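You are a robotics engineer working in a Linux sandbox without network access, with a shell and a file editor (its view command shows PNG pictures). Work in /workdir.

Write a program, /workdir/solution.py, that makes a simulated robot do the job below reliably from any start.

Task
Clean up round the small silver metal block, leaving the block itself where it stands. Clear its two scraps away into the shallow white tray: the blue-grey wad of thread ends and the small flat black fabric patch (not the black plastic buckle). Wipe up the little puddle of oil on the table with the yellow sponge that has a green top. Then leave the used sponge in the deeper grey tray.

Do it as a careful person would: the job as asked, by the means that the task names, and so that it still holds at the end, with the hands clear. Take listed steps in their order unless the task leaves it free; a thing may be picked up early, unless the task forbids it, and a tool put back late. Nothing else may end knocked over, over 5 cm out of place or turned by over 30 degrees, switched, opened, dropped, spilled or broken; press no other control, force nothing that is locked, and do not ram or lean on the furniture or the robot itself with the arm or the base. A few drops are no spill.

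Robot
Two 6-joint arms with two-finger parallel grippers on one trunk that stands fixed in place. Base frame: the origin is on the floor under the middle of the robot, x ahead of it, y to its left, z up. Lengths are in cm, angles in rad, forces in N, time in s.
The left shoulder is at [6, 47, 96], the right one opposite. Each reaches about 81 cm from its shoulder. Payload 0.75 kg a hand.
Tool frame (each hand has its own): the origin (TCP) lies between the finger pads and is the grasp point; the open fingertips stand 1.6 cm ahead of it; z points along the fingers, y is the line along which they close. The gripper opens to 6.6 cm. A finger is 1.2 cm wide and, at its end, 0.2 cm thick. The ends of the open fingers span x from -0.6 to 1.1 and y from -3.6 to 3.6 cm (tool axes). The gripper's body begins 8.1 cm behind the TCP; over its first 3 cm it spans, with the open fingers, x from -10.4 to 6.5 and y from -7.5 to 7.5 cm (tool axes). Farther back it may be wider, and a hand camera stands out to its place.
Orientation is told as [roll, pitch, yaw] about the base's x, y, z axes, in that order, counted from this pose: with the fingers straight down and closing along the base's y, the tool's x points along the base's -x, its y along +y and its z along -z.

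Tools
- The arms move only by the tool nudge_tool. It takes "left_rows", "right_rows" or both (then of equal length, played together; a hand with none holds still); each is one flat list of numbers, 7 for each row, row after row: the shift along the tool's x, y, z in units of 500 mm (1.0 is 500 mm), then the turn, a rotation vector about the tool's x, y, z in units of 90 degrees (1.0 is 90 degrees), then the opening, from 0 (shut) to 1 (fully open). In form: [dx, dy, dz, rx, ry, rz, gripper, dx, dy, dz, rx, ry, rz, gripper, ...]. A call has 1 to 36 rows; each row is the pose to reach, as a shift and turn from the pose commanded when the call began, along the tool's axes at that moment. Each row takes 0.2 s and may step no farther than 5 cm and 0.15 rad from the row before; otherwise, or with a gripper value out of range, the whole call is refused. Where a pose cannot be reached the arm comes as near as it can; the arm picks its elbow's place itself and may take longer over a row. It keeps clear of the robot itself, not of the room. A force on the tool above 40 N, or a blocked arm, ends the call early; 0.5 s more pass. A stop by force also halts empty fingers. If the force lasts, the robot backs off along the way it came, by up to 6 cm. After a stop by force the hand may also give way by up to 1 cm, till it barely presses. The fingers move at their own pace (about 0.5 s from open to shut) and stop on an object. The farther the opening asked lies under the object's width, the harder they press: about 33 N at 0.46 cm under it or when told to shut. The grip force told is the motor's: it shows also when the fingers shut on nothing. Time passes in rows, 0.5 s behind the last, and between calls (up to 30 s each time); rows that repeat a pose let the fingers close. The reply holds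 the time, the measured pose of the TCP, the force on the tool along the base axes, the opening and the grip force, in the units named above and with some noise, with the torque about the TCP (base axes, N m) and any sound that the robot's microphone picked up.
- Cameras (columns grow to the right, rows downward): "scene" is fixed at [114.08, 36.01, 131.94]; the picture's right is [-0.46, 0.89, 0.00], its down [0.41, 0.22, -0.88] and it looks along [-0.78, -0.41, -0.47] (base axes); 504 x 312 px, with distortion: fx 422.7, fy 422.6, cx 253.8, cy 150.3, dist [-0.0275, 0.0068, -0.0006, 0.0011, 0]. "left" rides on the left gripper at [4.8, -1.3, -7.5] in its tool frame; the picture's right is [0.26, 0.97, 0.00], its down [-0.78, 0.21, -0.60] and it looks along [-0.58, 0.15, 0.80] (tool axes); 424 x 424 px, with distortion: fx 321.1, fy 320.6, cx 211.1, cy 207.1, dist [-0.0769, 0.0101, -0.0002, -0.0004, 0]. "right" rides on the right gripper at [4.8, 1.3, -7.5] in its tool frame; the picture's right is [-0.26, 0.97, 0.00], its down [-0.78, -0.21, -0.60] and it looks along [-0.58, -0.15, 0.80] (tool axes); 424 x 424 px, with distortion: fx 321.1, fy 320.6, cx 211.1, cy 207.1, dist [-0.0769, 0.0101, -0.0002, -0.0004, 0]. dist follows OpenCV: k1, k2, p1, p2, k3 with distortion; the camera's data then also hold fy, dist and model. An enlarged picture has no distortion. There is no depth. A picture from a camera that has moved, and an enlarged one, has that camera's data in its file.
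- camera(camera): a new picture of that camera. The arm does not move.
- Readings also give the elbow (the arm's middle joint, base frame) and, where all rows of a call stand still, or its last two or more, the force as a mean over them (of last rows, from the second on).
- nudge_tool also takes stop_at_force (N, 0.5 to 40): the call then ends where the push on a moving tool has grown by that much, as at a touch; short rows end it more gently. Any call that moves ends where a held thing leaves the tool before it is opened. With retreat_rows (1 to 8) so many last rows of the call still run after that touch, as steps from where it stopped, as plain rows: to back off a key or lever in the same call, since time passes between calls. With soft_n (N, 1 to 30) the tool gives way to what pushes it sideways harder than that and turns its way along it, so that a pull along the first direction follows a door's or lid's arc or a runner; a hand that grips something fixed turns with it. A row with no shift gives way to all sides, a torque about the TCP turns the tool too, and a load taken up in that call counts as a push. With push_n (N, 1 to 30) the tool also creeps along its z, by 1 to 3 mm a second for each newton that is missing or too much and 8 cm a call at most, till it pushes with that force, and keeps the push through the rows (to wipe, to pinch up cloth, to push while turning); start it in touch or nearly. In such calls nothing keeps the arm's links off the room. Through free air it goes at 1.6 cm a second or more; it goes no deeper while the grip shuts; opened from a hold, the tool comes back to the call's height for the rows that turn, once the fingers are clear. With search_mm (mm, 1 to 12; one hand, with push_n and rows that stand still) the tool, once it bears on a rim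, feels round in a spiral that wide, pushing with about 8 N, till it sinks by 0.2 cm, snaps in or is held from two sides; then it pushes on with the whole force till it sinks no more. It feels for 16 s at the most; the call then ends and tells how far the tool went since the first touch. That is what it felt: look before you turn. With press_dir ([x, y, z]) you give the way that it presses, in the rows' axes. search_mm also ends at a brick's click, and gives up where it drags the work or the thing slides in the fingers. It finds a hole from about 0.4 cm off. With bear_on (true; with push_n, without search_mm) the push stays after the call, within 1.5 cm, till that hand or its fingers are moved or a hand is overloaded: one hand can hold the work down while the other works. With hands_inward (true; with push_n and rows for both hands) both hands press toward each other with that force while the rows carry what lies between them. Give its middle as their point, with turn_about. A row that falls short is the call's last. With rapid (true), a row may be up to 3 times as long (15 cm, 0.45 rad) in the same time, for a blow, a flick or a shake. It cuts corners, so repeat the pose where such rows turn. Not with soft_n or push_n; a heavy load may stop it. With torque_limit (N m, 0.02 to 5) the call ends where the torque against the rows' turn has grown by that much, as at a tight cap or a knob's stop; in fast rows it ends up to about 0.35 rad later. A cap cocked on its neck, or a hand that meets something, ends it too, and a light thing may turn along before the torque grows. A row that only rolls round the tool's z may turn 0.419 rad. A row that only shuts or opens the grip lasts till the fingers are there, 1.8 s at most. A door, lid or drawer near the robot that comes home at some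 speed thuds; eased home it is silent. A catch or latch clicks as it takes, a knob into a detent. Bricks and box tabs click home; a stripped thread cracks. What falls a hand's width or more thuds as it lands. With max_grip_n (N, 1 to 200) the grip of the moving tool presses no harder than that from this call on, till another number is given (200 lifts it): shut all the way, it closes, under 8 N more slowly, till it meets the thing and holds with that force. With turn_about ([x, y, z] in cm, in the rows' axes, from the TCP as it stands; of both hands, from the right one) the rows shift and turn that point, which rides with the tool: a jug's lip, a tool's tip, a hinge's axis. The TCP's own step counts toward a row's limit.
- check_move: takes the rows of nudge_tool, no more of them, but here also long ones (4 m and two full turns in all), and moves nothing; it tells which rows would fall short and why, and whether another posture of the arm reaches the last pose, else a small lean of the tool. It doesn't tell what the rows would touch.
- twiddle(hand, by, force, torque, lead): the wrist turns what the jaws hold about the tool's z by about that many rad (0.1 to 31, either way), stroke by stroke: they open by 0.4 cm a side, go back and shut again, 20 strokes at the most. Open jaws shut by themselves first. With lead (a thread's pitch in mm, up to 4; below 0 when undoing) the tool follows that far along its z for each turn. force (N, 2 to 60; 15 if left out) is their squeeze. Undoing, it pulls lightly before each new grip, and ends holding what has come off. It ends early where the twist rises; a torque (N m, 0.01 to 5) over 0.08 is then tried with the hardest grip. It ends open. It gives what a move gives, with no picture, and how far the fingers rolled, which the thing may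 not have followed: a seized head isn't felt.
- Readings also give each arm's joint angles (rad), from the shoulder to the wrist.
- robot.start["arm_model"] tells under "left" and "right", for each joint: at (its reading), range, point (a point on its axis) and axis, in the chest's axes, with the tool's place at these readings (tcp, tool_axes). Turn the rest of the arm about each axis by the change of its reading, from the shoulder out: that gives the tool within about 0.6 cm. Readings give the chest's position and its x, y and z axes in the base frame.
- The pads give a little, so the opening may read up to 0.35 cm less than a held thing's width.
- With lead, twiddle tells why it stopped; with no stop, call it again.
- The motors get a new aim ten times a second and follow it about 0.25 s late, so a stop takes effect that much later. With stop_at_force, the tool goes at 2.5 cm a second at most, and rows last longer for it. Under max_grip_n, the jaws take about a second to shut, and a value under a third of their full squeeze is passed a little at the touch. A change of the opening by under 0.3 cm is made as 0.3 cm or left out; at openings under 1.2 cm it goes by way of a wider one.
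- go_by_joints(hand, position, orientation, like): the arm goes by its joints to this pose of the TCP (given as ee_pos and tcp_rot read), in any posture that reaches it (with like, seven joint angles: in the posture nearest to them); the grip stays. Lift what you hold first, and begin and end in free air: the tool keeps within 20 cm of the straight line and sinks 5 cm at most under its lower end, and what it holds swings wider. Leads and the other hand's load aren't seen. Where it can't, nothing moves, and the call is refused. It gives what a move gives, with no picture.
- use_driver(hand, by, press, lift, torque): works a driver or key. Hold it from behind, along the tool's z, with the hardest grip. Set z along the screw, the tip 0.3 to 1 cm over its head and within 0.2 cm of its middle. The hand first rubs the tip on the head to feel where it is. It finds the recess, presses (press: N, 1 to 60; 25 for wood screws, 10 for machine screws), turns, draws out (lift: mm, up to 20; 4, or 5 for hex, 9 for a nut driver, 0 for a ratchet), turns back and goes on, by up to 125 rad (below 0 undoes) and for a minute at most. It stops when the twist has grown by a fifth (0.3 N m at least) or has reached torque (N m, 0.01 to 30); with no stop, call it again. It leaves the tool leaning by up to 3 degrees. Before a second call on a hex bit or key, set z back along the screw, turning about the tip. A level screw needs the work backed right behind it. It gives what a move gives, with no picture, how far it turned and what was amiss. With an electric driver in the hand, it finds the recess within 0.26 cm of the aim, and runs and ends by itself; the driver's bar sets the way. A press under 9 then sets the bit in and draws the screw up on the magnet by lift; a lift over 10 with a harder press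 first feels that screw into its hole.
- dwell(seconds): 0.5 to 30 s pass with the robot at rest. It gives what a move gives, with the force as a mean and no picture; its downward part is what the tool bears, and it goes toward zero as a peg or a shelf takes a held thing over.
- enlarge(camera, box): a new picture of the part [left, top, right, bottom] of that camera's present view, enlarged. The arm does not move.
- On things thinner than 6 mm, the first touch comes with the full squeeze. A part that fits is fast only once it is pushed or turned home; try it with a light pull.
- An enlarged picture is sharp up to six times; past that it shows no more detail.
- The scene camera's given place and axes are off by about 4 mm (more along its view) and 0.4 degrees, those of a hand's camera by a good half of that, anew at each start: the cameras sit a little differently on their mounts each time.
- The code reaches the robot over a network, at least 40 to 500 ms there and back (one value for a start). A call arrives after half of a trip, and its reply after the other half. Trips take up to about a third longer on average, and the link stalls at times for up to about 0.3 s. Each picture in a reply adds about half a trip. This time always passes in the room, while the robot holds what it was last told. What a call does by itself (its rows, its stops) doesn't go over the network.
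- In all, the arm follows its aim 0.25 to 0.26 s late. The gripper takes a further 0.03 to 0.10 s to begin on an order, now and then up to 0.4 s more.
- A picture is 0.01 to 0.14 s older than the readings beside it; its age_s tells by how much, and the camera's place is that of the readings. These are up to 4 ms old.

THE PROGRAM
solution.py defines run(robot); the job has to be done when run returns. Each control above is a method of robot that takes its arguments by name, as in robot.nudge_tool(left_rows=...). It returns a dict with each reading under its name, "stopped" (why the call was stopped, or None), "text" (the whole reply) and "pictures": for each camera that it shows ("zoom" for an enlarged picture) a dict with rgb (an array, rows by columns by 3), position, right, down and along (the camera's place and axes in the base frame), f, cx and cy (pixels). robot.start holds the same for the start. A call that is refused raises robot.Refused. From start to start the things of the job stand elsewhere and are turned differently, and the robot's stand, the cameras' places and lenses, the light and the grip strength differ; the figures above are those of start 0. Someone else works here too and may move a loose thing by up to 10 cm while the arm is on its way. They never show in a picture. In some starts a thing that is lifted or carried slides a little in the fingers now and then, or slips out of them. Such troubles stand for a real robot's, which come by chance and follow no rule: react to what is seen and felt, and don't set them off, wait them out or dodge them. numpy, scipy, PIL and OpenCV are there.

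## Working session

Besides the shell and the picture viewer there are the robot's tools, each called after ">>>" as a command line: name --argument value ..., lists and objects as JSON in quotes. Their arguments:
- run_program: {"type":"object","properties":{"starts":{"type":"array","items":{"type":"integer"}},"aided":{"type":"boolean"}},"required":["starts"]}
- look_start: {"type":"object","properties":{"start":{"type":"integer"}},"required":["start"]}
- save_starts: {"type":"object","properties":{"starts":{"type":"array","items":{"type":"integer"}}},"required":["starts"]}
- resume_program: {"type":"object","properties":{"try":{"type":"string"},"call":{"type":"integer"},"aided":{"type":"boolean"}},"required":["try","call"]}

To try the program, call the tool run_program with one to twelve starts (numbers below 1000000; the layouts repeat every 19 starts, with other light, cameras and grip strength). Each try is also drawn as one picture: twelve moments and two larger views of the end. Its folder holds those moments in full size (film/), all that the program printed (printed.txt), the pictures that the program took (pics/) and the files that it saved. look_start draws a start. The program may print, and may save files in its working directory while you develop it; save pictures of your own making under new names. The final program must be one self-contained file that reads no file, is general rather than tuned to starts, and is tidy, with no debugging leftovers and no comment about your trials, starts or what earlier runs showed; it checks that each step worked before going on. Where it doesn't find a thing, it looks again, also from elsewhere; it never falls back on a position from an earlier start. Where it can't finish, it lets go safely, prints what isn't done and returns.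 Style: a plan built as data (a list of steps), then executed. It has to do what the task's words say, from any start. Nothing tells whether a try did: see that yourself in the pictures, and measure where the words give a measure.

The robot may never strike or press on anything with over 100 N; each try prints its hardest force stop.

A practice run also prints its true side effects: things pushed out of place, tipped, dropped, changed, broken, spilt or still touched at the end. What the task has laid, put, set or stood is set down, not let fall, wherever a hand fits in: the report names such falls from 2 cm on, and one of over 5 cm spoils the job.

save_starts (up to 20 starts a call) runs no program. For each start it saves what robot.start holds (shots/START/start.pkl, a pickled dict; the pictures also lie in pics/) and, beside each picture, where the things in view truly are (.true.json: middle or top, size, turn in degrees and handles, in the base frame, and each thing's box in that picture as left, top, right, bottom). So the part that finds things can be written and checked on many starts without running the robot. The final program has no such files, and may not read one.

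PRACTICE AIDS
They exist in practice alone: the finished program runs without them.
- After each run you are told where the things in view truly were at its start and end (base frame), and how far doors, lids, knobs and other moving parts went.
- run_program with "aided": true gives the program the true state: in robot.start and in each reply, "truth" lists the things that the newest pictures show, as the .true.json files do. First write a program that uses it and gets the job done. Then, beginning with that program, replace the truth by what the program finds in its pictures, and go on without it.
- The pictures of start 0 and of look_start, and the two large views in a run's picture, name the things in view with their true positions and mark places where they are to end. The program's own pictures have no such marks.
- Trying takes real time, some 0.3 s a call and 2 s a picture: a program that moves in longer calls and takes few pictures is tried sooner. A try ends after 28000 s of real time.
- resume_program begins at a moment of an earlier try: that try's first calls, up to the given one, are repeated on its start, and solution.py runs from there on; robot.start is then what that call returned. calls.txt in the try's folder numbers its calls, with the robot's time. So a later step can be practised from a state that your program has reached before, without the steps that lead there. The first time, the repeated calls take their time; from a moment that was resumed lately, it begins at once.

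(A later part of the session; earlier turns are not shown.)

```bash
cd /workdir && cat src/g_arm.py src/h_choose.py
```

```text
# ---------------------------------------------------------------- moving

PLAY = np.array([1.5, 19.0, 7.0, 1.5, 2.5, 2.0]) / 1000    # how far friction lets each joint trail its command
MOST_ROWS, LONGEST_ROW = 36, 4.5
SAFE_HEIGHT = TABLE + 8.0                                  # above this a hand meets nothing


def sag(joints):
    """What has to be added to a command to make up for the arm's weight."""
    return np.array([0, 0.009 - 0.031 * np.sin(joints[1]), 0, 0, 0, 0])


def hand_points(position, axes, opening):
    """The points of a hand that can meet things on the table; the first four are the fingertips."""
    y = opening / 2
    fingers = [(1.1, y + 0.3, 1.6), (-0.6, y + 0.3, 1.6), (1.5, y + 1.0, -0.5), (1.7, y + 1.4, -1.5),
               (1.9, y + 1.8, -2.5), (2.2, y + 2.3, -4.0), (2.5, y + 2.7, -5.5)]
    camera = [(6.5, side, z) for side in (0.5, 1.9, 3.3) for z in (-6.5, -7.8, -9.0)] + [(5.2, 2.0, -6.0)]
    body = [(3.5, 7.5, -8.1), (3.5, 6.0, -8.1), (3.5, 4.5, -8.1), (4.0, 2.0, -13.0), (-10.4, 3.0, -8.1)]
    half = np.array(fingers + camera + body)
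    return np.stack([half, half * [1, -1, 1]], 1).reshape(-1, 3) @ axes.T + position


def poses_between(start, end, step):
    """Evenly spaced tool poses on the straight way from one to another."""
    shift, rotation = end[0] - start[0], turn_between(start[1], end[1])
    count = int(np.ceil(max(np.linalg.norm(shift) / step, np.linalg.norm(rotation) / 0.1, 0.5)))
    return [displaced(start, np.append(shift, rotation) * k / count) for k in range(1, count + 1)]


def leaned(pose, angle):
    """A tool pose turned about the wrist so that the fingers lean farther out."""
    axes = turn(-angle * pose[1][:, 1]) @ pose[1]
    return pose[0] + HAND * (axes[:, 2] - pose[1][:, 2]), axes


class Arm:
    """Moves one tool to true poses, allowing for the errors of its readings and the friction of its joints."""

    def __init__(self, robot, world, hand):
        self.robot, self.world, self.hand = robot, world, hand
        self.lead = np.zeros(6)     # how far the command lies ahead of the readings
        self.grip = 1.0

    @property
    def pose(self):
        return self.world.tool(self.hand)

    @property
    def opening(self):
        return self.world.opening[self.hand]

    def send(self, rows, **options):
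        reply = self.robot.nudge_tool(**{self.hand + '_rows': [float(value) for row in rows for value in row]},
                                      **options)
        self.world.note(reply)
        mishap = reply['stopped'] or next((key for key in reply if 'out of reach' in key), None)
        if mishap:
            self.lead = np.zeros(6)
            raise Trouble(f'the {self.hand} arm was stopped: {mishap}')

    def drive(self, path, touching=False):
        """Run through postures; while touching, what holds the joints back is not taken for friction."""
        before = self.world.joints[self.hand]
        aims, turned, lead = [before + self.lead + sag(before)], before, np.clip(self.lead, -2 * PLAY, 2 * PLAY)
        for joints in path:
            way, moves = np.sign(joints - turned), np.abs(joints - turned) > 1.5e-3
            lead, turned = np.where(moves, way * np.maximum(way * lead, PLAY), lead), np.where(moves, joints, turned)
            aims.append(joints + lead + sag(joints))
        poses = [forward(self.hand, aims[0])]
        for aim in aims[1:]:
            poses += poses_between(poses[-1], forward(self.hand, aim), LONGEST_ROW)
        poses.append(poses[-1])
        for first in range(0, len(poses) - 1, MOST_ROWS):
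            origin, axes = poses[first]
            self.send([[*(pose[0] - origin) @ axes / 50, *turn_between(axes, pose[1]) @ axes / (np.pi / 2), self.grip]
                       for pose in poses[first + 1:first + 1 + MOST_ROWS]])
        after = self.world.joints[self.hand]
        self.lead = aims[-1] - after - sag(after)
        if not touching:
            far = (after - before) * np.sign(lead) > 0.03
            self.lead = np.where(far, np.sign(lead) * PLAY, np.clip(self.lead, -1.5 * PLAY, 1.5 * PLAY))

    def line(self, *poses, step=2.0, touching=False):
        """Move the tool on straight lines through poses."""
        corners = [self.pose, *poses]
        path = [self.world.joints_for(self.hand, *pose)
                for start, end in zip(corners, corners[1:]) for pose in poses_between(start, end, step)]
        if max(map(strain, path)) > max(1.25, strain(self.world.joints[self.hand])):
            raise Trouble(f'the {self.hand} arm cannot follow a straight way there')
        self.drive(path, touching)

    def settle(self, position, axes, tolerance, step=1.0):
        """Move the tool to a pose in free air, and correct it until it is there."""
        for _ in range(6):
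            self.line((position, axes), step=step)
            if np.linalg.norm(self.pose[0] - position) < tolerance:
                return

    def centre(self, position, axes, tolerance):
        """Correct the tool's place along the line on which the fingers close, and nothing else."""
        for _ in range(5):
            miss = (position - self.pose[0]) @ axes[:, 1]
            if abs(miss) < tolerance:
                return
            self.line((self.pose[0] + miss * axes[:, 1], self.pose[1]))

    def lower(self, position, axes, tolerance=0.15):
        """Bring the tool straight down to a pose; returns how far above it the tool was held up."""
        for _ in range(8):
            height = self.pose[0][2] - position[2]
            if height < tolerance:
                break
            self.line((position + max(0.0, height - 1.2) * UP, axes), step=0.5, touching=True)
            if height - (self.pose[0][2] - position[2]) < 0.2 * min(height, 1.2) and self.lead[1] > 1.7 * PLAY[1]:
                break
        return self.pose[0][2] - position[2]

    def lean_out(self, angle):
        """Swing the fingers forward and up by the wrist alone, which keeps them from straying sideways."""
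        self.drive([self.world.joints_for(self.hand, *leaned(self.pose, part)) for part in np.linspace(0, angle, 6)[1:]])

    def raised(self, joints):
        """A posture with the shoulder lifted until the whole hand is at a safe height."""
        joints = joints.copy()
        for _ in range(3):
            position, axes = self.world.tool(self.hand, joints)
            lack = max(0.0, SAFE_HEIGHT - hand_points(position, axes, OPEN)[:, 2].min())
            joints[1] -= lack / np.linalg.norm((position - SHOULDERS[self.hand])[:2])
        return joints

    def travel(self, position, axes):
        """Swing the empty hand to a pose by its joints, at a safe height."""
        start, end = self.world.joints[self.hand], self.world.joints_for(self.hand, position, axes)
        path = np.linspace(start, end, 2 + int(np.max(np.abs(end - start) * [2, 2, 1.5, 1, 1, 1]) / 0.09))
        self.drive([self.raised(joints) for joints in path] + [end])

    def set_grip(self, opening, force=200):
        self.grip = opening / OPEN
        self.send([[0, 0, 0, 0, 0, 0, self.grip]] * 3, max_grip_n=force)


# ---------------------------------------------------------------- choosing grasps and ways

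# How a thing is taken: the gap between the fingertips and its underside, how far the fingers open beyond its
# width, the grip force, the least opening with the thing well in the grip, the turns of the hand from its long
# side, the likeliest first, and the best lean of the hand.
Handling = namedtuple('Handling', 'gap room force least_width turns tilt')
HANDLING = {
    'wad': Handling(0.5, 1.6, 10, 0.8, (0, 10, -10, 20, -20, 30, -30), 35),
    'patch': Handling(0.0, 1.4, 8, 2.8, (0, 5, -5, 90, 85, 95), 20),
    'sponge': Handling(1.0, 0.1, 9, 1.5, (0,), 45),
}
Grasp = namedtuple('Grasp', 'cost hand turn tilt')
Hold = namedtuple('Hold', 'name grasp offset')      # offset: the middle of the thing's underside in the tool frame
Way = namedtuple('Way', 'cost poses')               # the poses through which a held thing goes once it is down
NO_WAY = Way(np.inf, [])
TILTS = range(0, 51, 5)
NEAR_LOOK, FAR_LOOK = (5.5, 4.0), (11.0, 9.0)       # how far behind and above a grasp the hand looks at it
CLEARANCE = 2.0                                     # under a carried thing
EXIT_LEAN = 7 * DEG                                 # takes the fingers nearly out from beside the sponge
OVALS = ((2.6, 1.2), (1.4, 1.4))                    # half lengths and widths of what the sponge rubs, the better first
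PRESS = 0.5                                         # how far the sponge is aimed below the table top


def grasp_pose(name, pose, grasp):
    """The tool pose that puts the finger pads on the middle of a thing's sides."""
    gap, azimuth = HANDLING[name].gap, pose[3] + grasp.turn
    cos, sin = np.cos(grasp.tilt), np.sin(grasp.tilt)
    height = gap + 1.6 * cos + 1.1 * sin
    ahead = min((height - 0.4 * sin - (gap + KINDS[name].size[2]) / 2) / cos, 1.5) * sin - 0.4 * cos
    return pose[:3] + height * UP - ahead * heading(azimuth), leaning(azimuth, grasp.tilt)


def grasp_opening(name, grasp):
    return min(OPEN, KINDS[name].size[int(abs(np.cos(grasp.turn)) > 0.7)] + HANDLING[name].room)


def hold_of(name, pose, grasp, tool):
    """How a thing sits in the hand once the fingers have shut on it and drawn it to their middle."""
    return Hold(name, grasp, (pose[:3] - tool[0]) @ tool[1] * [1, 0, 1])


def tool_for(hold, pose):
    """The tool pose that brings a held thing to a pose."""
    axes = leaning(pose[3] + hold.grasp.turn, hold.grasp.tilt)
    return pose[:3] - axes @ hold.offset, axes


def backed(pose, offset):
    """A tool pose drawn back and raised."""
    return pose[0] - offset[0] * np.cross(pose[1][:, 1], UP) + offset[1] * UP, pose[1]


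def hand_clearance(world, tool, name, grasp):
    """How far a hand at a thing stays above the table and the other things; its fingertips may come closer."""
    points = hand_points(*tool, grasp_opening(name, grasp))
    gaps = points[:, 2] - world.ground(points, 0.7, [name])
    return min(gaps[4:].min(), gaps[:4].min() + 1.0)


def worst_strain(world, hand, tools):
    return max(strain(world.joints_for(hand, *tool)) for tool in tools)


def look_out(world, hand, tool):
    """The farthest pose behind a grasp from which the hand can come straight to it."""
    near = backed(tool, NEAR_LOOK)
    way = [near] + poses_between(near, backed(tool, FAR_LOOK), 1.5)
    return [pose for k, pose in enumerate(way) if k == 0 or worst_strain(world, hand, way[1:k + 1]) < 1][-1]


def effort(load, gap):
    """The cost of a strain below 1 and of a gap under the hand."""
    return load ** 2 / (1.4 - load) + max(0, 1 - gap) + 2 * max(0, 0.5 - gap)


def grasps(world, hand, name, pose, tilts):
    """The best way in which a hand can take a thing at a pose, for each lean that has one."""
    handling = HANDLING[name]
    for tilt in tilts:
        found = []
        for (rank, angle), flip in product(enumerate(handling.turns), (0, 180)):
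            grasp = Grasp(0, hand, (angle + flip) * DEG, tilt * DEG)
            tool = grasp_pose(name, pose, grasp)
            load = worst_strain(world, hand, [tool, backed(tool, (0, 4)), backed(tool, NEAR_LOOK)])
            gap = hand_clearance(world, tool, name, grasp) if load < 1 else 0
            if gap > 0.2:
                found.append(grasp._replace(cost=effort(load, gap) + 0.08 * rank + abs(tilt - handling.tilt) / 40))
        yield from sorted(found)[:1]


def carry_path(world, hold, start, end):
    """The tool poses that carry a held thing level from above one pose to above another, clear of the rest."""
    tools = [tool_for(hold, np.array([pose[0], pose[1], TABLE, pose[3]])) for pose in (start, end)]
    tools[1:] = poses_between(*tools, 2.0)
    size = KINDS[hold.name].size
    underside = placed(np.vstack([ring(size[0] * k, size[1], 0.5, 0) for k in (0.4, 1)]),
                       np.array([0, 0, 0, -hold.grasp.turn])) @ leaning(0, hold.grasp.tilt) + hold.offset
    points = np.vstack([np.vstack([underside @ axes.T + position, hand_points(position, axes, OPEN)])
                        for position, axes in tools])
    lift = np.max(world.ground(points, 1.2, [hold.name]) - points[:, 2]) + CLEARANCE
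    return [backed(tool, (0, lift)) for tool in tools]


def best_way(world, hold, start, ways):
    """Of some ways, the best that the hand can follow with its thing, coming from a pose if one is given."""
    hand, rated, best = hold.grasp.hand, [], NO_WAY
    for cost, poses in ways:
        first = tool_for(hold, poses[0])
        if worst_strain(world, hand, [first]) < 1:
            tools = [tool_for(hold, pose) for pose in poses[::2]]
            load = worst_strain(world, hand, tools + [backed(first, (0, 4)), leaned(first, EXIT_LEAN)])
            gap = min(hand_clearance(world, tool, hold.name, hold.grasp) for tool in tools) if load < 1 else 0
            if gap > 0.1:
                swing = 0 if start is None else abs(wrap(poses[0][3] - start[3]))
                rated.append(Way(cost + effort(load, gap) + 0.25 * swing, poses))
    for cost, poses in sorted(rated, key=lambda way: way.cost)[:200]:
        if cost < best.cost:
            path = carry_path(world, hold, poses[0] if start is None else start, poses[0])
            load = worst_strain(world, hand, path)
            if load < max(1.0, worst_strain(world, hand, path[:1]) + 0.05) and cost + 0.5 * load ** 2 < best.cost:
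                best = Way(cost + 0.5 * load ** 2, poses)
    return best


def journey_cost(world, hold, start, legs):
    """The cost of taking a held thing through the legs of a journey, each of them a list of ways."""
    way = best_way(world, hold, start, legs[0])
    return way.cost + (journey_cost(world, hold, way.poses[-1], legs[1:]) if way.poses and legs[1:] else 0)


def first_hold(world, name, grasp):
    return hold_of(name, world[name], grasp, grasp_pose(name, world[name], grasp))


def best_grasp(world, hands, name, legs):
    """The grasp that suits a thing and the journey ahead of it best, if there is any."""
    best = Grasp(np.inf, None, 0, 0)
    for grasp in sorted(grasp for hand in hands for grasp in grasps(world, hand, name, world[name], TILTS)):
        if grasp.cost < best.cost:
            cost = grasp.cost + journey_cost(world, first_hold(world, name, grasp), world[name], legs)
            best = grasp._replace(cost=cost) if cost < best.cost else best
    return best if best.hand else None


def fitting_tilts(world, hand, name, legs):
    """The two leans of a hand that suit a thing's journey best, wherever it begins."""
    holds = {tilt: first_hold(world, name, Grasp(0, hand, 0, tilt * DEG)) for tilt in TILTS}
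    costs = {tilt: journey_cost(world, hold, None, legs) + abs(tilt - HANDLING[name].tilt) / 40
             for tilt, hold in holds.items()}
    return [tilt for tilt in sorted(costs, key=costs.get)[:2] if costs[tilt] < np.inf]


def room_round(world, name, pose, but=()):
    """The gap between a thing at a pose and the other things."""
    size = KINDS[name].size
    rim = placed(np.vstack([ring(size[0] * k, size[1], 0.5, 0) for k in (0.4, 1)]), pose)
    return min([outside(rim, world[other], KINDS[other].size).min()
                for other in world.lying - {name, *but}], default=np.inf)


def margin_in(world, name, pose, tray):
    """The gap between a thing at a pose and the inside of a tray's wall."""
    size = KINDS[name].size
    return -outside(placed(ring(size[0], size[1], 0.5, 0), pose), world[tray], np.array(KINDS[tray].size) - 1.2).max()


def tray_ways(world, name, tray):
    """Places for a thing in a tray; the first scrap keeps to one end, to leave room for the second."""
    first = name in SCRAPS and all(margin_in(world, scrap, world[scrap], tray) < 0 for scrap in SCRAPS if scrap != name)
    ways = []
    for x, y, angle in product(range(-5, 6), range(-3, 4), range(0, 360, 10)):
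        pose = np.append(placed(np.array([x, y, TRAY_FLOOR]), world[tray]), world[tray][3] + angle * DEG)
        margin = margin_in(world, name, pose, tray)
        if margin > 0.7:
            margin = min(margin, room_round(world, name, pose, [tray]) - 0.5)
            ways.append(Way(0.8 * max(0, 2.3 - margin) ** 2 + 0.2 * first * (5 - abs(x)), [pose]))
    return ways


def table_ways(world, name, hand, tilts, puddle):
    """Places on the bare, dry table from which a hand can take a thing at one of some leans."""
    ways = []
    for x, y, angle in product(range(44, 60, 3), range(-18, 19, 3), range(0, 180, 15)):
        pose = np.array([x, y, TABLE, angle * DEG])
        room = min(room_round(world, name, pose), outside(puddle, pose, KINDS[name].size).min(initial=np.inf))
        for grasp in sorted(grasps(world, hand, name, pose, tilts if room > 1.5 else []))[:1]:
            cost = 2 * grasp.cost + 0.2 * max(0, 4 - room) + 0.02 * np.linalg.norm((pose - world[name])[:2])
            ways += [Way(cost, [pose + [0, 0, 0, flip]]) for flip in (0, np.pi)]
    return ways


def wiping_ways(world, oil):
    """Ovals in which the sponge rubs over some points of the table."""
    ways, middle = [], (oil.min(0) + oil.max(0)) / 2 - PRESS * UP
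    phases = np.linspace(-np.pi, np.pi, 13)
    circle = np.column_stack([np.cos(phases), np.sin(phases), np.zeros_like(phases)])
    for (rank, oval), x, y, yaw in product(enumerate(OVALS), (-1.5, 0, 1.5), (-0.8, 0, 0.8), np.arange(36) * 10 * DEG):
        poses = [np.append(point, yaw) for point in placed(circle * [*oval, 0] + [x, y, 0], np.append(middle, yaw))]
        room = min(room_round(world, 'sponge', pose) for pose in poses[::2])
        if room > 1:
            ways.append(Way(0.6 * rank + 0.3 * max(0, 3 - room) ** 2 + 0.25 * abs(x) + 0.6 * abs(y), poses))
    return ways
```

```bash
cd /workdir && cat src/i_job.py dev/wrap.py dev/build.sh dev/ed.py dev/lib.py
```

```text
# ---------------------------------------------------------------- the steps

PARKED = {hand: (np.array([24.0, 29.0 * side, 108.0]), leaning(-45 * DEG * side, 0))
          for hand, side in (('left', 1), ('right', -1))}
HOMES = {'wad': 'white tray', 'patch': 'white tray', 'sponge': 'grey tray'}
FINGERTIP = np.array([0.9, 3.3, 1.72])
EMPTY = 0.2             # an opening below which the fingers hold nothing
ATTEMPTS = 6


def other_hand(hand):
    return 'left' if hand == 'right' else 'right'


class Job:
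    def __init__(self, robot):
        self.world = World(robot.start)
        self.eyes = Eyes(robot, self.world)
        self.arms = {hand: Arm(robot, self.world, hand) for hand in SHOULDERS}
        self.hold = None
        self.puddle = np.zeros((0, 3))      # where oil was seen
        for hand in SHOULDERS:
            self.world.calibrate_mount(hand, robot.start['pictures'][hand])

    # ---- finding

    def park(self, *hands):
        for hand in hands:
            if np.linalg.norm(self.arms[hand].pose[0] - PARKED[hand][0]) > 4:
                self.arms[hand].travel(*PARKED[hand])

    def views(self, *points):
        """Pictures of some points of the table: of the scene, and then through each hand from nearby."""
        self.park(*SHOULDERS)
        yield self.eyes.take('scene')
        for point, hand in product(points, SHOULDERS):
            azimuth = np.arctan2(*(point[:3] - SHOULDERS[hand])[1::-1])
            spot = np.array([point[0], point[1], TABLE + 20])
            poses = [(spot - back * heading(azimuth), leaning(azimuth, tilt * DEG))
                     for back, tilt in ((15, 0), (23, 10), (33, 20))]
            for pose in [pose for pose in poses if worst_strain(self.world, hand, [pose]) < 1][:1]:
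                self.park(other_hand(hand))
                self.arms[hand].travel(*pose)
                self.eyes.look(hand)
                yield self.eyes.take(hand)

    def locate(self, name, centre, radius):
        points = [centre] if radius < EVERYWHERE else [MIDDLE + [-6, y, 0] for y in (24, 0, -24)]
        if not any(self.eyes.find(shot, name, centre, radius) for shot in self.views(*points)):
            raise Trouble(f'the {name} was not found')

    def survey(self):
        world, eyes = self.world, self.eyes
        for name in ('sponge', 'white tray', 'grey tray'):
            self.locate(name, MIDDLE, EVERYWHERE)
        if not any(eyes.find_block(shot) for shot in self.views(MIDDLE)):
            raise Trouble('the block was not found')
        for name in SCRAPS:
            self.locate(name, world['block'], NEARBY)
        for hand in SHOULDERS:
            eyes.look(hand)

    def find_puddle(self):
        block = self.world['block']
        for shot in self.views(block):
            oil = self.eyes.oil(shot, block, 22)
            if len(oil):
                oil = self.eyes.oil(self.eyes.closer(shot, oil.mean(0), 13), oil.mean(0), 6)
            if len(oil) * OIL_GRID ** 2 > 3:
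                return oil
        raise Trouble('the oil was not found')

    def oil_left(self):
        """The points of the puddle and round it that are not seen to be clean."""
        middle = self.puddle.mean(0)
        shot = self.eyes.zoom(middle, 13)
        return np.vstack([self.eyes.oil(shot, middle, 5), self.puddle[~self.eyes.bare(shot, self.puddle)]])

    def is_home(self, name):
        return name in self.world.lying and margin_in(self.world, name, self.world[name], HOMES[name]) > -0.5

    # ---- handling

    @property
    def arm(self):
        """The arm that holds a thing."""
        return self.arms[self.hold.grasp.hand]

    def hand_for(self, tray):
        return min(SHOULDERS, key=lambda hand: np.linalg.norm(SHOULDERS[hand] - self.world[tray][:3]))

    def held_pose(self):
        position, axes = self.arm.pose
        return np.append(position + axes @ self.hold.offset, np.arctan2(-axes[0, 1], axes[1, 1]) - self.hold.grasp.turn)

    def take(self, name, journeys):
        """Get a thing into a hand for the first of some journeys that it can make; if need be, lay it ready first."""
        world = self.world
        for hand, legs in journeys:
            if self.hold:
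                if self.arm.hand == hand and journey_cost(world, self.hold, self.held_pose(), legs) < np.inf:
                    return
            elif grasp := best_grasp(world, [hand], name, legs):
                return self.pick(name, grasp)
        for hand, legs in journeys:
            if ways := table_ways(world, name, hand, fitting_tilts(world, hand, name, legs), self.puddle):
                if self.hold is None:
                    self.pick(name, best_grasp(world, SHOULDERS, name, [ways]))
                self.put(self.carry(ways).poses[0])
                return self.pick(name, best_grasp(world, [hand], name, legs))
        raise Trouble(f'no hand can bring the {name} where it has to go')

    def pick(self, name, grasp):
        if grasp is None:
            raise Trouble(f'the {name} lies where it cannot be taken')
        world, hand, handling = self.world, grasp.hand, HANDLING[name]
        arm, planned = self.arms[hand], world[name]

        def target():
            return grasp_pose(name, world[name], grasp)

        def aim():
            if not (self.eyes.look(hand, name) and same_place(world[name], planned, 2.5, 15 * DEG)):
                raise Trouble(f'the {name} is not where it was')

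        self.park(other_hand(hand))
        arm.grip = grasp_opening(name, grasp) / OPEN
        arm.travel(*look_out(world, hand, target()))
        aim()
        arm.settle(*backed(target(), NEAR_LOOK), 0.5, step=2.0)
        aim()
        arm.settle(*backed(target(), (0, KINDS[name].size[2] - handling.gap + 0.9)), 0.5)
        aim()
        if name == 'sponge':
            self.straddle(arm, *target())
        else:
            arm.centre(*target(), 0.2)
            arm.lower(*target())
        arm.set_grip(0, handling.force)
        if arm.opening < handling.least_width:
            arm.set_grip(grasp_opening(name, grasp))
            raise Trouble(f'the fingers did not get a good hold of the {name}')
        position, axes = arm.pose
        self.hold = hold_of(name, world[name], grasp, arm.pose)
        world.held[hand] = (world.body(name) - position) @ axes
        world.lying.discard(name)

    def straddle(self, arm, position, axes):
        """Get the fingers round the sponge, which only just fits: one goes in first and nudges it into line."""
        def pose(side, rise, push, roll):
            tip, rolled = FINGERTIP * [1, -side, 1], turn(side * roll * DEG * np.cross(axes[:, 1], UP)) @ axes
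            return position + (axes - rolled) @ tip + rise * UP + side * push * axes[:, 1], rolled

        depth = KINDS['sponge'].size[2] - HANDLING['sponge'].gap + 0.1
        side = min((1, -1), key=lambda side: worst_strain(self.world, arm.hand, [pose(side, depth, 0, 12)]))
        arm.settle(*pose(side, depth + 0.9, -0.4, 12), 0.4)
        arm.lower(*pose(side, depth - 0.6, -0.4, 12))
        arm.line(pose(side, depth - 0.6, 0.2, 12), step=0.3)
        arm.line(pose(side, depth - 1.0, 0.7, 0), step=0.2)
        arm.lower(*pose(side, 0, 0.7, 0))

    def check_hold(self):
        if self.arm.opening < EMPTY:
            raise Trouble(f'the {self.hold.name} slipped from the fingers')

    def carry(self, ways):
        """Bring the held thing above the start of the best of some ways, and return that way."""
        arm, start = self.arm, self.held_pose()
        way = best_way(self.world, self.hold, start, ways)
        if way is NO_WAY:
            raise Trouble(f'there is no place within reach for the {self.hold.name}')
        path = carry_path(self.world, self.hold, start, way.poses[0])
        for _ in range(3):
            if arm.pose[0][2] < path[0][0][2] - 0.3:
                arm.line(path[0], step=1.0)
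                self.check_hold()
        arm.line(path[-1])
        self.check_hold()
        return way

    def put(self, pose):
        """Set the held thing down at a pose, let go and make sure that it lies there."""
        world, arm, (name, grasp, _) = self.world, self.arm, self.hold
        position, axes = tool_for(self.hold, pose)
        arm.line((position + 1.2 * UP, axes), step=1.0)
        arm.lower(position, axes, 0.3)
        self.check_hold()
        self.let_go()
        arm.travel(*look_out(world, arm.hand, (position, axes)))
        if not self.eyes.look(arm.hand, name):
            self.locate(name, pose, NEARBY)

    def let_go(self):
        arm, (name, grasp, _) = self.arm, self.hold
        self.note_release()
        arm.set_grip(grasp_opening(name, grasp))
        if name == 'sponge':
            arm.lean_out(EXIT_LEAN)
        arm.line(backed(arm.pose, (0, KINDS[name].size[2] - HANDLING[name].gap + 1)), step=0.7)

    def note_release(self):
        """From now on the held thing is taken to lie under the hand."""
        world, name, pose = self.world, self.hold.name, self.held_pose()
        pose[2] = world.support(pose)
        if name == 'wad':
            world.kinds[name] = SQUEEZED_WAD
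        world.lay(name, pose, 0.7)
        del world.held[self.hold.grasp.hand]
        self.hold = None

    # ---- the steps of the plan

    def store(self, name):
        """Put a thing in its tray."""
        world, tray = self.world, HOMES[name]
        if self.is_home(name):
            return
        self.take(name, [(self.hand_for(tray), [tray_ways(world, name, tray)])])
        way = aimed_at = None
        for _ in range(4):
            if not self.eyes.find_again(tray):
                raise Trouble(f'the {tray} is not where it was')
            if way and same_place(world[tray], aimed_at, 0.7, 4 * DEG):
                self.put(way.poses[0])
                break
            aimed_at, way = world[tray], self.carry(tray_ways(world, name, tray))
        if not self.is_home(name):
            raise Trouble(f'the {name} did not come to lie in the {tray}')

    def wipe(self):
        """Rub the sponge over the oil until none is seen."""
        world = self.world
        if not len(self.puddle):
            self.puddle = self.find_puddle()
        oil = self.oil_left()
        for _ in range(5):
            if len(oil) * OIL_GRID ** 2 < 0.1:
                return
            ways, hand = wiping_ways(world, oil), self.hand_for(HOMES['sponge'])
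            self.take('sponge', [(hand, [ways, tray_ways(world, 'sponge', HOMES['sponge'])]), (other_hand(hand), [ways])])
            poses = self.carry(ways).poses
            oval = [tool_for(self.hold, pose) for pose in poses]
            self.arm.lower(*oval[0])
            self.arm.line(*oval[1:] * 3, touching=True)
            self.check_hold()
            aside = poses[0] - np.append(6 * heading(poses[0][3] + self.hold.grasp.turn), 0)
            self.carry([Way(0, [aside])])
            oil = self.oil_left()
        raise Trouble('some oil is left on the table')

    def inspect(self):
        """Take the hands away and see that everything lies in its tray."""
        self.look_round()
        for name in HOMES:
            self.store(name)
        self.park(*SHOULDERS)

    # ---- getting over trouble

    def look_round(self):
        """Find anew whatever was found before."""
        self.park(*SHOULDERS)
        for name in KINDS:
            if name in self.world.lying and not self.eyes.find_again(name) and name != 'block':
                self.locate(name, self.world[name], NEARBY)

    def free_hands(self):
        """Set down what is held where it was taken from, and take the hands away."""
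        if self.hold and self.arm.opening < EMPTY:
            self.note_release()
        elif self.hold:
            self.put(self.carry([Way(0, [self.world[self.hold.name]])]).poses[0])
        self.park(*SHOULDERS)


PLAN = [
    ('find the things', Job.survey, ()),
    ('put the wad of thread ends in the white tray', Job.store, ('wad',)),
    ('put the fabric patch in the white tray', Job.store, ('patch',)),
    ('wipe up the oil', Job.wipe, ()),
    ('put the sponge in the grey tray', Job.store, ('sponge',)),
    ('check the work', Job.inspect, ()),
]


def run(robot):
    job = Job(robot)
    for index, (words, step, arguments) in enumerate(PLAN):
        for attempt in range(ATTEMPTS):
            try:
                if attempt:
                    job.free_hands()
                    job.look_round()
                step(job, *arguments)
                break
            except (Trouble, robot.Refused) as trouble:
                print(f'Trying to {words}: {trouble}.')
        else:
            job.free_hands()
            print('Not done: ' + '; '.join(words for words, _, _ in PLAN[index:]) + '.')
            return
    print('The job is done.')


# ======== development wrapper
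import pickle, time, traceback
np.set_printoptions(precision=2, suppress=True, linewidth=220)
DBG = []; LOG = []; INFO = {}; STATE = {'depth': 0}
def dbg(*a): DBG.append(' '.join(str(x) for x in a))
class Logged:
    def __init__(s, r): s.r = r; s.start = r.start; s.Refused = r.Refused; LOG.append(('start', {}, r.start)); s.truth = r.start.get('truth', []); STATE['r'] = s
    def __getattr__(s, n):
        def f(**kw):
            o = getattr(s.r, n)(**kw); LOG.append((n, kw, o)); s.truth = o.get('truth', [])
            return o
        return f
NAMES = {'wad': 'wad', 'patch': 'patch', 'sponge': 'sponge', 'white tray': 'drip tray', 'grey tray': 'grey tray', 'block': 'cassette'}
def tru(name):
    t = [t for t in STATE['r'].truth if NAMES[name] in t['name'] and 'centre' in t]
    return f"T{t[0]['centre']}^{t[0].get('top_z', '')}" if t else ''
def draw(shot, world, seen=(), text='', points=None):
    im = np.uint8(np.clip(shot.rgb * 190, 0, 255)).copy(); im[shot.hidden > 0] = np.uint8(im[shot.hidden > 0] * 0.8) + np.uint8([0, 0, 30])
    for n in world.lying:
        if shot.depth(world.body(n)).min() < 1: continue
        for e in world.kinds[n].edges:
            X, N = shot.outline(placed(e.points, world[n]), e.side, 60)
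            for u in shot.project(X): cv2.circle(im, tuple(np.clip(u, -999, 999).round().astype(int).tolist()), 1, (0, 255, 0) if n in seen else (255, 0, 0), -1)
    if points is not None and len(points):
        for u in shot.project(points[::3]): cv2.circle(im, tuple(np.clip(u, -999, 999).round().astype(int).tolist()), 0, (255, 0, 255), -1)
    cv2.putText(im, text, (60, 14), 0, .5, (255, 255, 0), 1)
    return im
def save_pic(im): cv2.imwrite('d%03d.jpg' % (len(LOG) - 1), im[..., ::-1])
def _patch():
    om, ou, olook, oad, osend, oline, otrack, oshot, ooil = Eyes.match, World.update, Eyes.look, Eyes.adopt, Arm.send, Arm.line, Eyes.track, Eyes.shot, Eyes.oil
    def shot(s, *a): STATE['shot'] = oshot(s, *a); STATE['seen'] = []; return STATE['shot']
    def track(s, shot, name, **k):
        ok = otrack(s, shot, name, **k); STATE['seen'] += [name] * ok; return ok
    def match(s, shot, name, score, pose, *a):
        f = shot.fit(s.world.kinds[name], pose) if score > 0.1 else None
        INFO[name] = f'{name[:5]} {score:.2f}' + (f'/{f.quality:.2f}/{f.seen:.1f}' if f else ''); return om(s, shot, name, score, pose, *a)
    def upd(s, predict, names, measured, noise):
        v, sl = s.linearised(predict, names); n = measured - v; c = n @ np.linalg.solve(sl @ s.covariance @ sl.T + noise, n)
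        INFO[names[0]] = INFO.get(names[0], '') + f' x{c:.0f}'; return ou(s, predict, names, measured, noise)
    def look(s, h, name=None):
        INFO.clear(); w = s.world; rel = lambda: w[name][:3] - w.tool(h)[0] if name in w.lying else 0
        b = rel(); ok = olook(s, h, name)
        dbg(len(LOG) - 1, 'look', h[0], name, ok, ' | '.join(INFO.values()), *([f'rel {rel() - b}', w[name], tru(name)] if name else []))
        save_pic(draw(STATE['shot'], w, STATE['seen'], str(len(LOG) - 1))); return ok
    def adopt(s, shot, name, pose):
        INFO.clear(); ok = oad(s, shot, name, pose); dbg(len(LOG) - 1, 'adopt', name, ok, *INFO.values(), s.world[name] if ok else pose, tru(name))
        save_pic(draw(shot, s.world, [name] * int(ok), str(len(LOG) - 1))); return ok
    def oil(s, shot, c, r):
        p = ooil(s, shot, c, r); dbg(len(LOG) - 1, 'OIL', f'{len(p) * OIL_GRID ** 2:.1f}', p.mean(0) if len(p) else '')
        save_pic(draw(shot, s.world, (), str(len(LOG) - 1), p)); return p
    def send(s, rows, **o):
        try: osend(s, rows, **o)
        finally:
            l = LOG[-1][2]; h = s.hand; g = getattr(s, 'goal', None); s.goal = None; n = STATE.get('name')
            dbg(len(LOG) - 1, f"t{l['time_s']:.0f}", h[0], len(rows), s.pose[0], 'err' if g else '', s.pose[0] - g[0] if g else '',
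                f"F{np.linalg.norm(l[h + '_wrist_force']):.0f}", 'w', l[h + '_grip_width'], l[h + '_gripper_force'], f'st {strain(s.world.joints[h]):.2f}', tru(n) if n else '', l['stopped'] or '', *[f'{k}:{v}' for k, v in l.items() if 'reach' in k or 'sound' in k])
    def line(s, *p, **k): s.goal = p[-1]; return oline(s, *p, **k)
    Eyes.match, World.update, Eyes.look, Eyes.adopt, Arm.send, Arm.line, Eyes.track, Eyes.shot, Eyes.oil = match, upd, look, adopt, send, line, track, shot, oil
    def traced(name):
        f = getattr(Job, name)
        def g(s, *a):
            if name == 'pick': STATE['name'] = a[0]
            short = [x if not isinstance(x, (list, Arm)) else '..' for x in a]
            if name == 'pick' and a[1]: short = [a[0], f'cost {a[1].cost:.2f} {a[1].hand} turn {a[1].turn / DEG:.0f} tilt {a[1].tilt / DEG:.0f}']
            dbg('##', name, *(short if name != 'straddle' else []))
            try: out = f(s, *a)
            except Trouble as t: dbg('!!', name, t); raise
            if name == 'carry': dbg('   way', f'{out.cost:.2f}', out.poses[0], f'gap {hand_clearance(s.world, tool_for(s.hold, out.poses[0]), s.hold.name, s.hold.grasp):.1f}')
            return out
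        setattr(Job, name, g)
    for name in ('pick', 'straddle', 'carry', 'put', 'let_go', 'locate', 'look_round', 'free_hands'): traced(name)
_patch()
def finish():
    open('dbg.txt', 'w').write('\n'.join(DBG) + '\n'); pickle.dump(LOG, open('log.pkl', 'wb'))
_run = run
def run(robot):
    try: _run(Logged(robot))
    except Exception:
        dbg(traceback.format_exc()); print(traceback.format_exc()[-700:])
    finally: finish()
#!/bin/bash
# usage: build.sh [extra files]
cd /workdir; cat src/[a-z]_*.py "$@" > solution.py; python3 -c "import ast;ast.parse(open('/workdir/solution.py').read())"; wc -l solution.py
def sub(path, old, new):
    path = '/workdir/' + path; s = open(path).read(); assert s.count(old) == 1, (path, s.count(old), old); open(path, 'w').write(s.replace(old, new))
def between(path, first, last, new):
    path = '/workdir/' + path; s = open(path).read(); i = s.index(first); j = s.index(last, i + 1) if last else len(s); open(path, 'w').write(s[:i] + new + s[j:])
import sys,json,pickle,time,glob
exec(''.join(open(f).read() for f in sorted(glob.glob('/workdir/src/[a-z]_*.py'))))
from fit0 import truth
from sheet import sheet
np.set_printoptions(precision=2,suppress=True,linewidth=220)
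def true_poses(things):
    T=truth(things);T.pop('green',None)
    if 'grey' in T:T['grey'][3]+=np.pi/2
    return {{'white':'white tray','grey':'grey tray'}.get(k,k):v for k,v in T.items()}
def start_truth(i):
    T=true_poses(sum([json.load(open(f'/workdir/shots/{i}/pics/000_{k}.true.json'))['things'] for k in('scene','left','right')],[]))
    T.setdefault('block',T['wad']-[2.8,0,2.2,0]);T.setdefault('patch',T['wad']-[6.3,0,0,0]);return T
def draw(shot,world,seen=(),text=''):
    im=np.uint8(np.clip(shot.rgb*190,0,255)).copy();im[shot.hidden>0]=im[shot.hidden>0]//2+np.uint8([0,0,60])
    for n in world.lying:
        if shot.depth(world.body(n)).min()<1:continue
        for e in world.kinds[n].edges:
            X,N=shot.outline(placed(e.points,world[n]),e.side,80)
            for u in shot.project(X): cv2.circle(im,tuple(np.clip(u,-999,999).round().astype(int).tolist()),1,(0,255,0) if n in seen else (255,0,0),-1)
    cv2.putText(im,text,(30,14),0,.45,(255,255,0),1)
    return im
```

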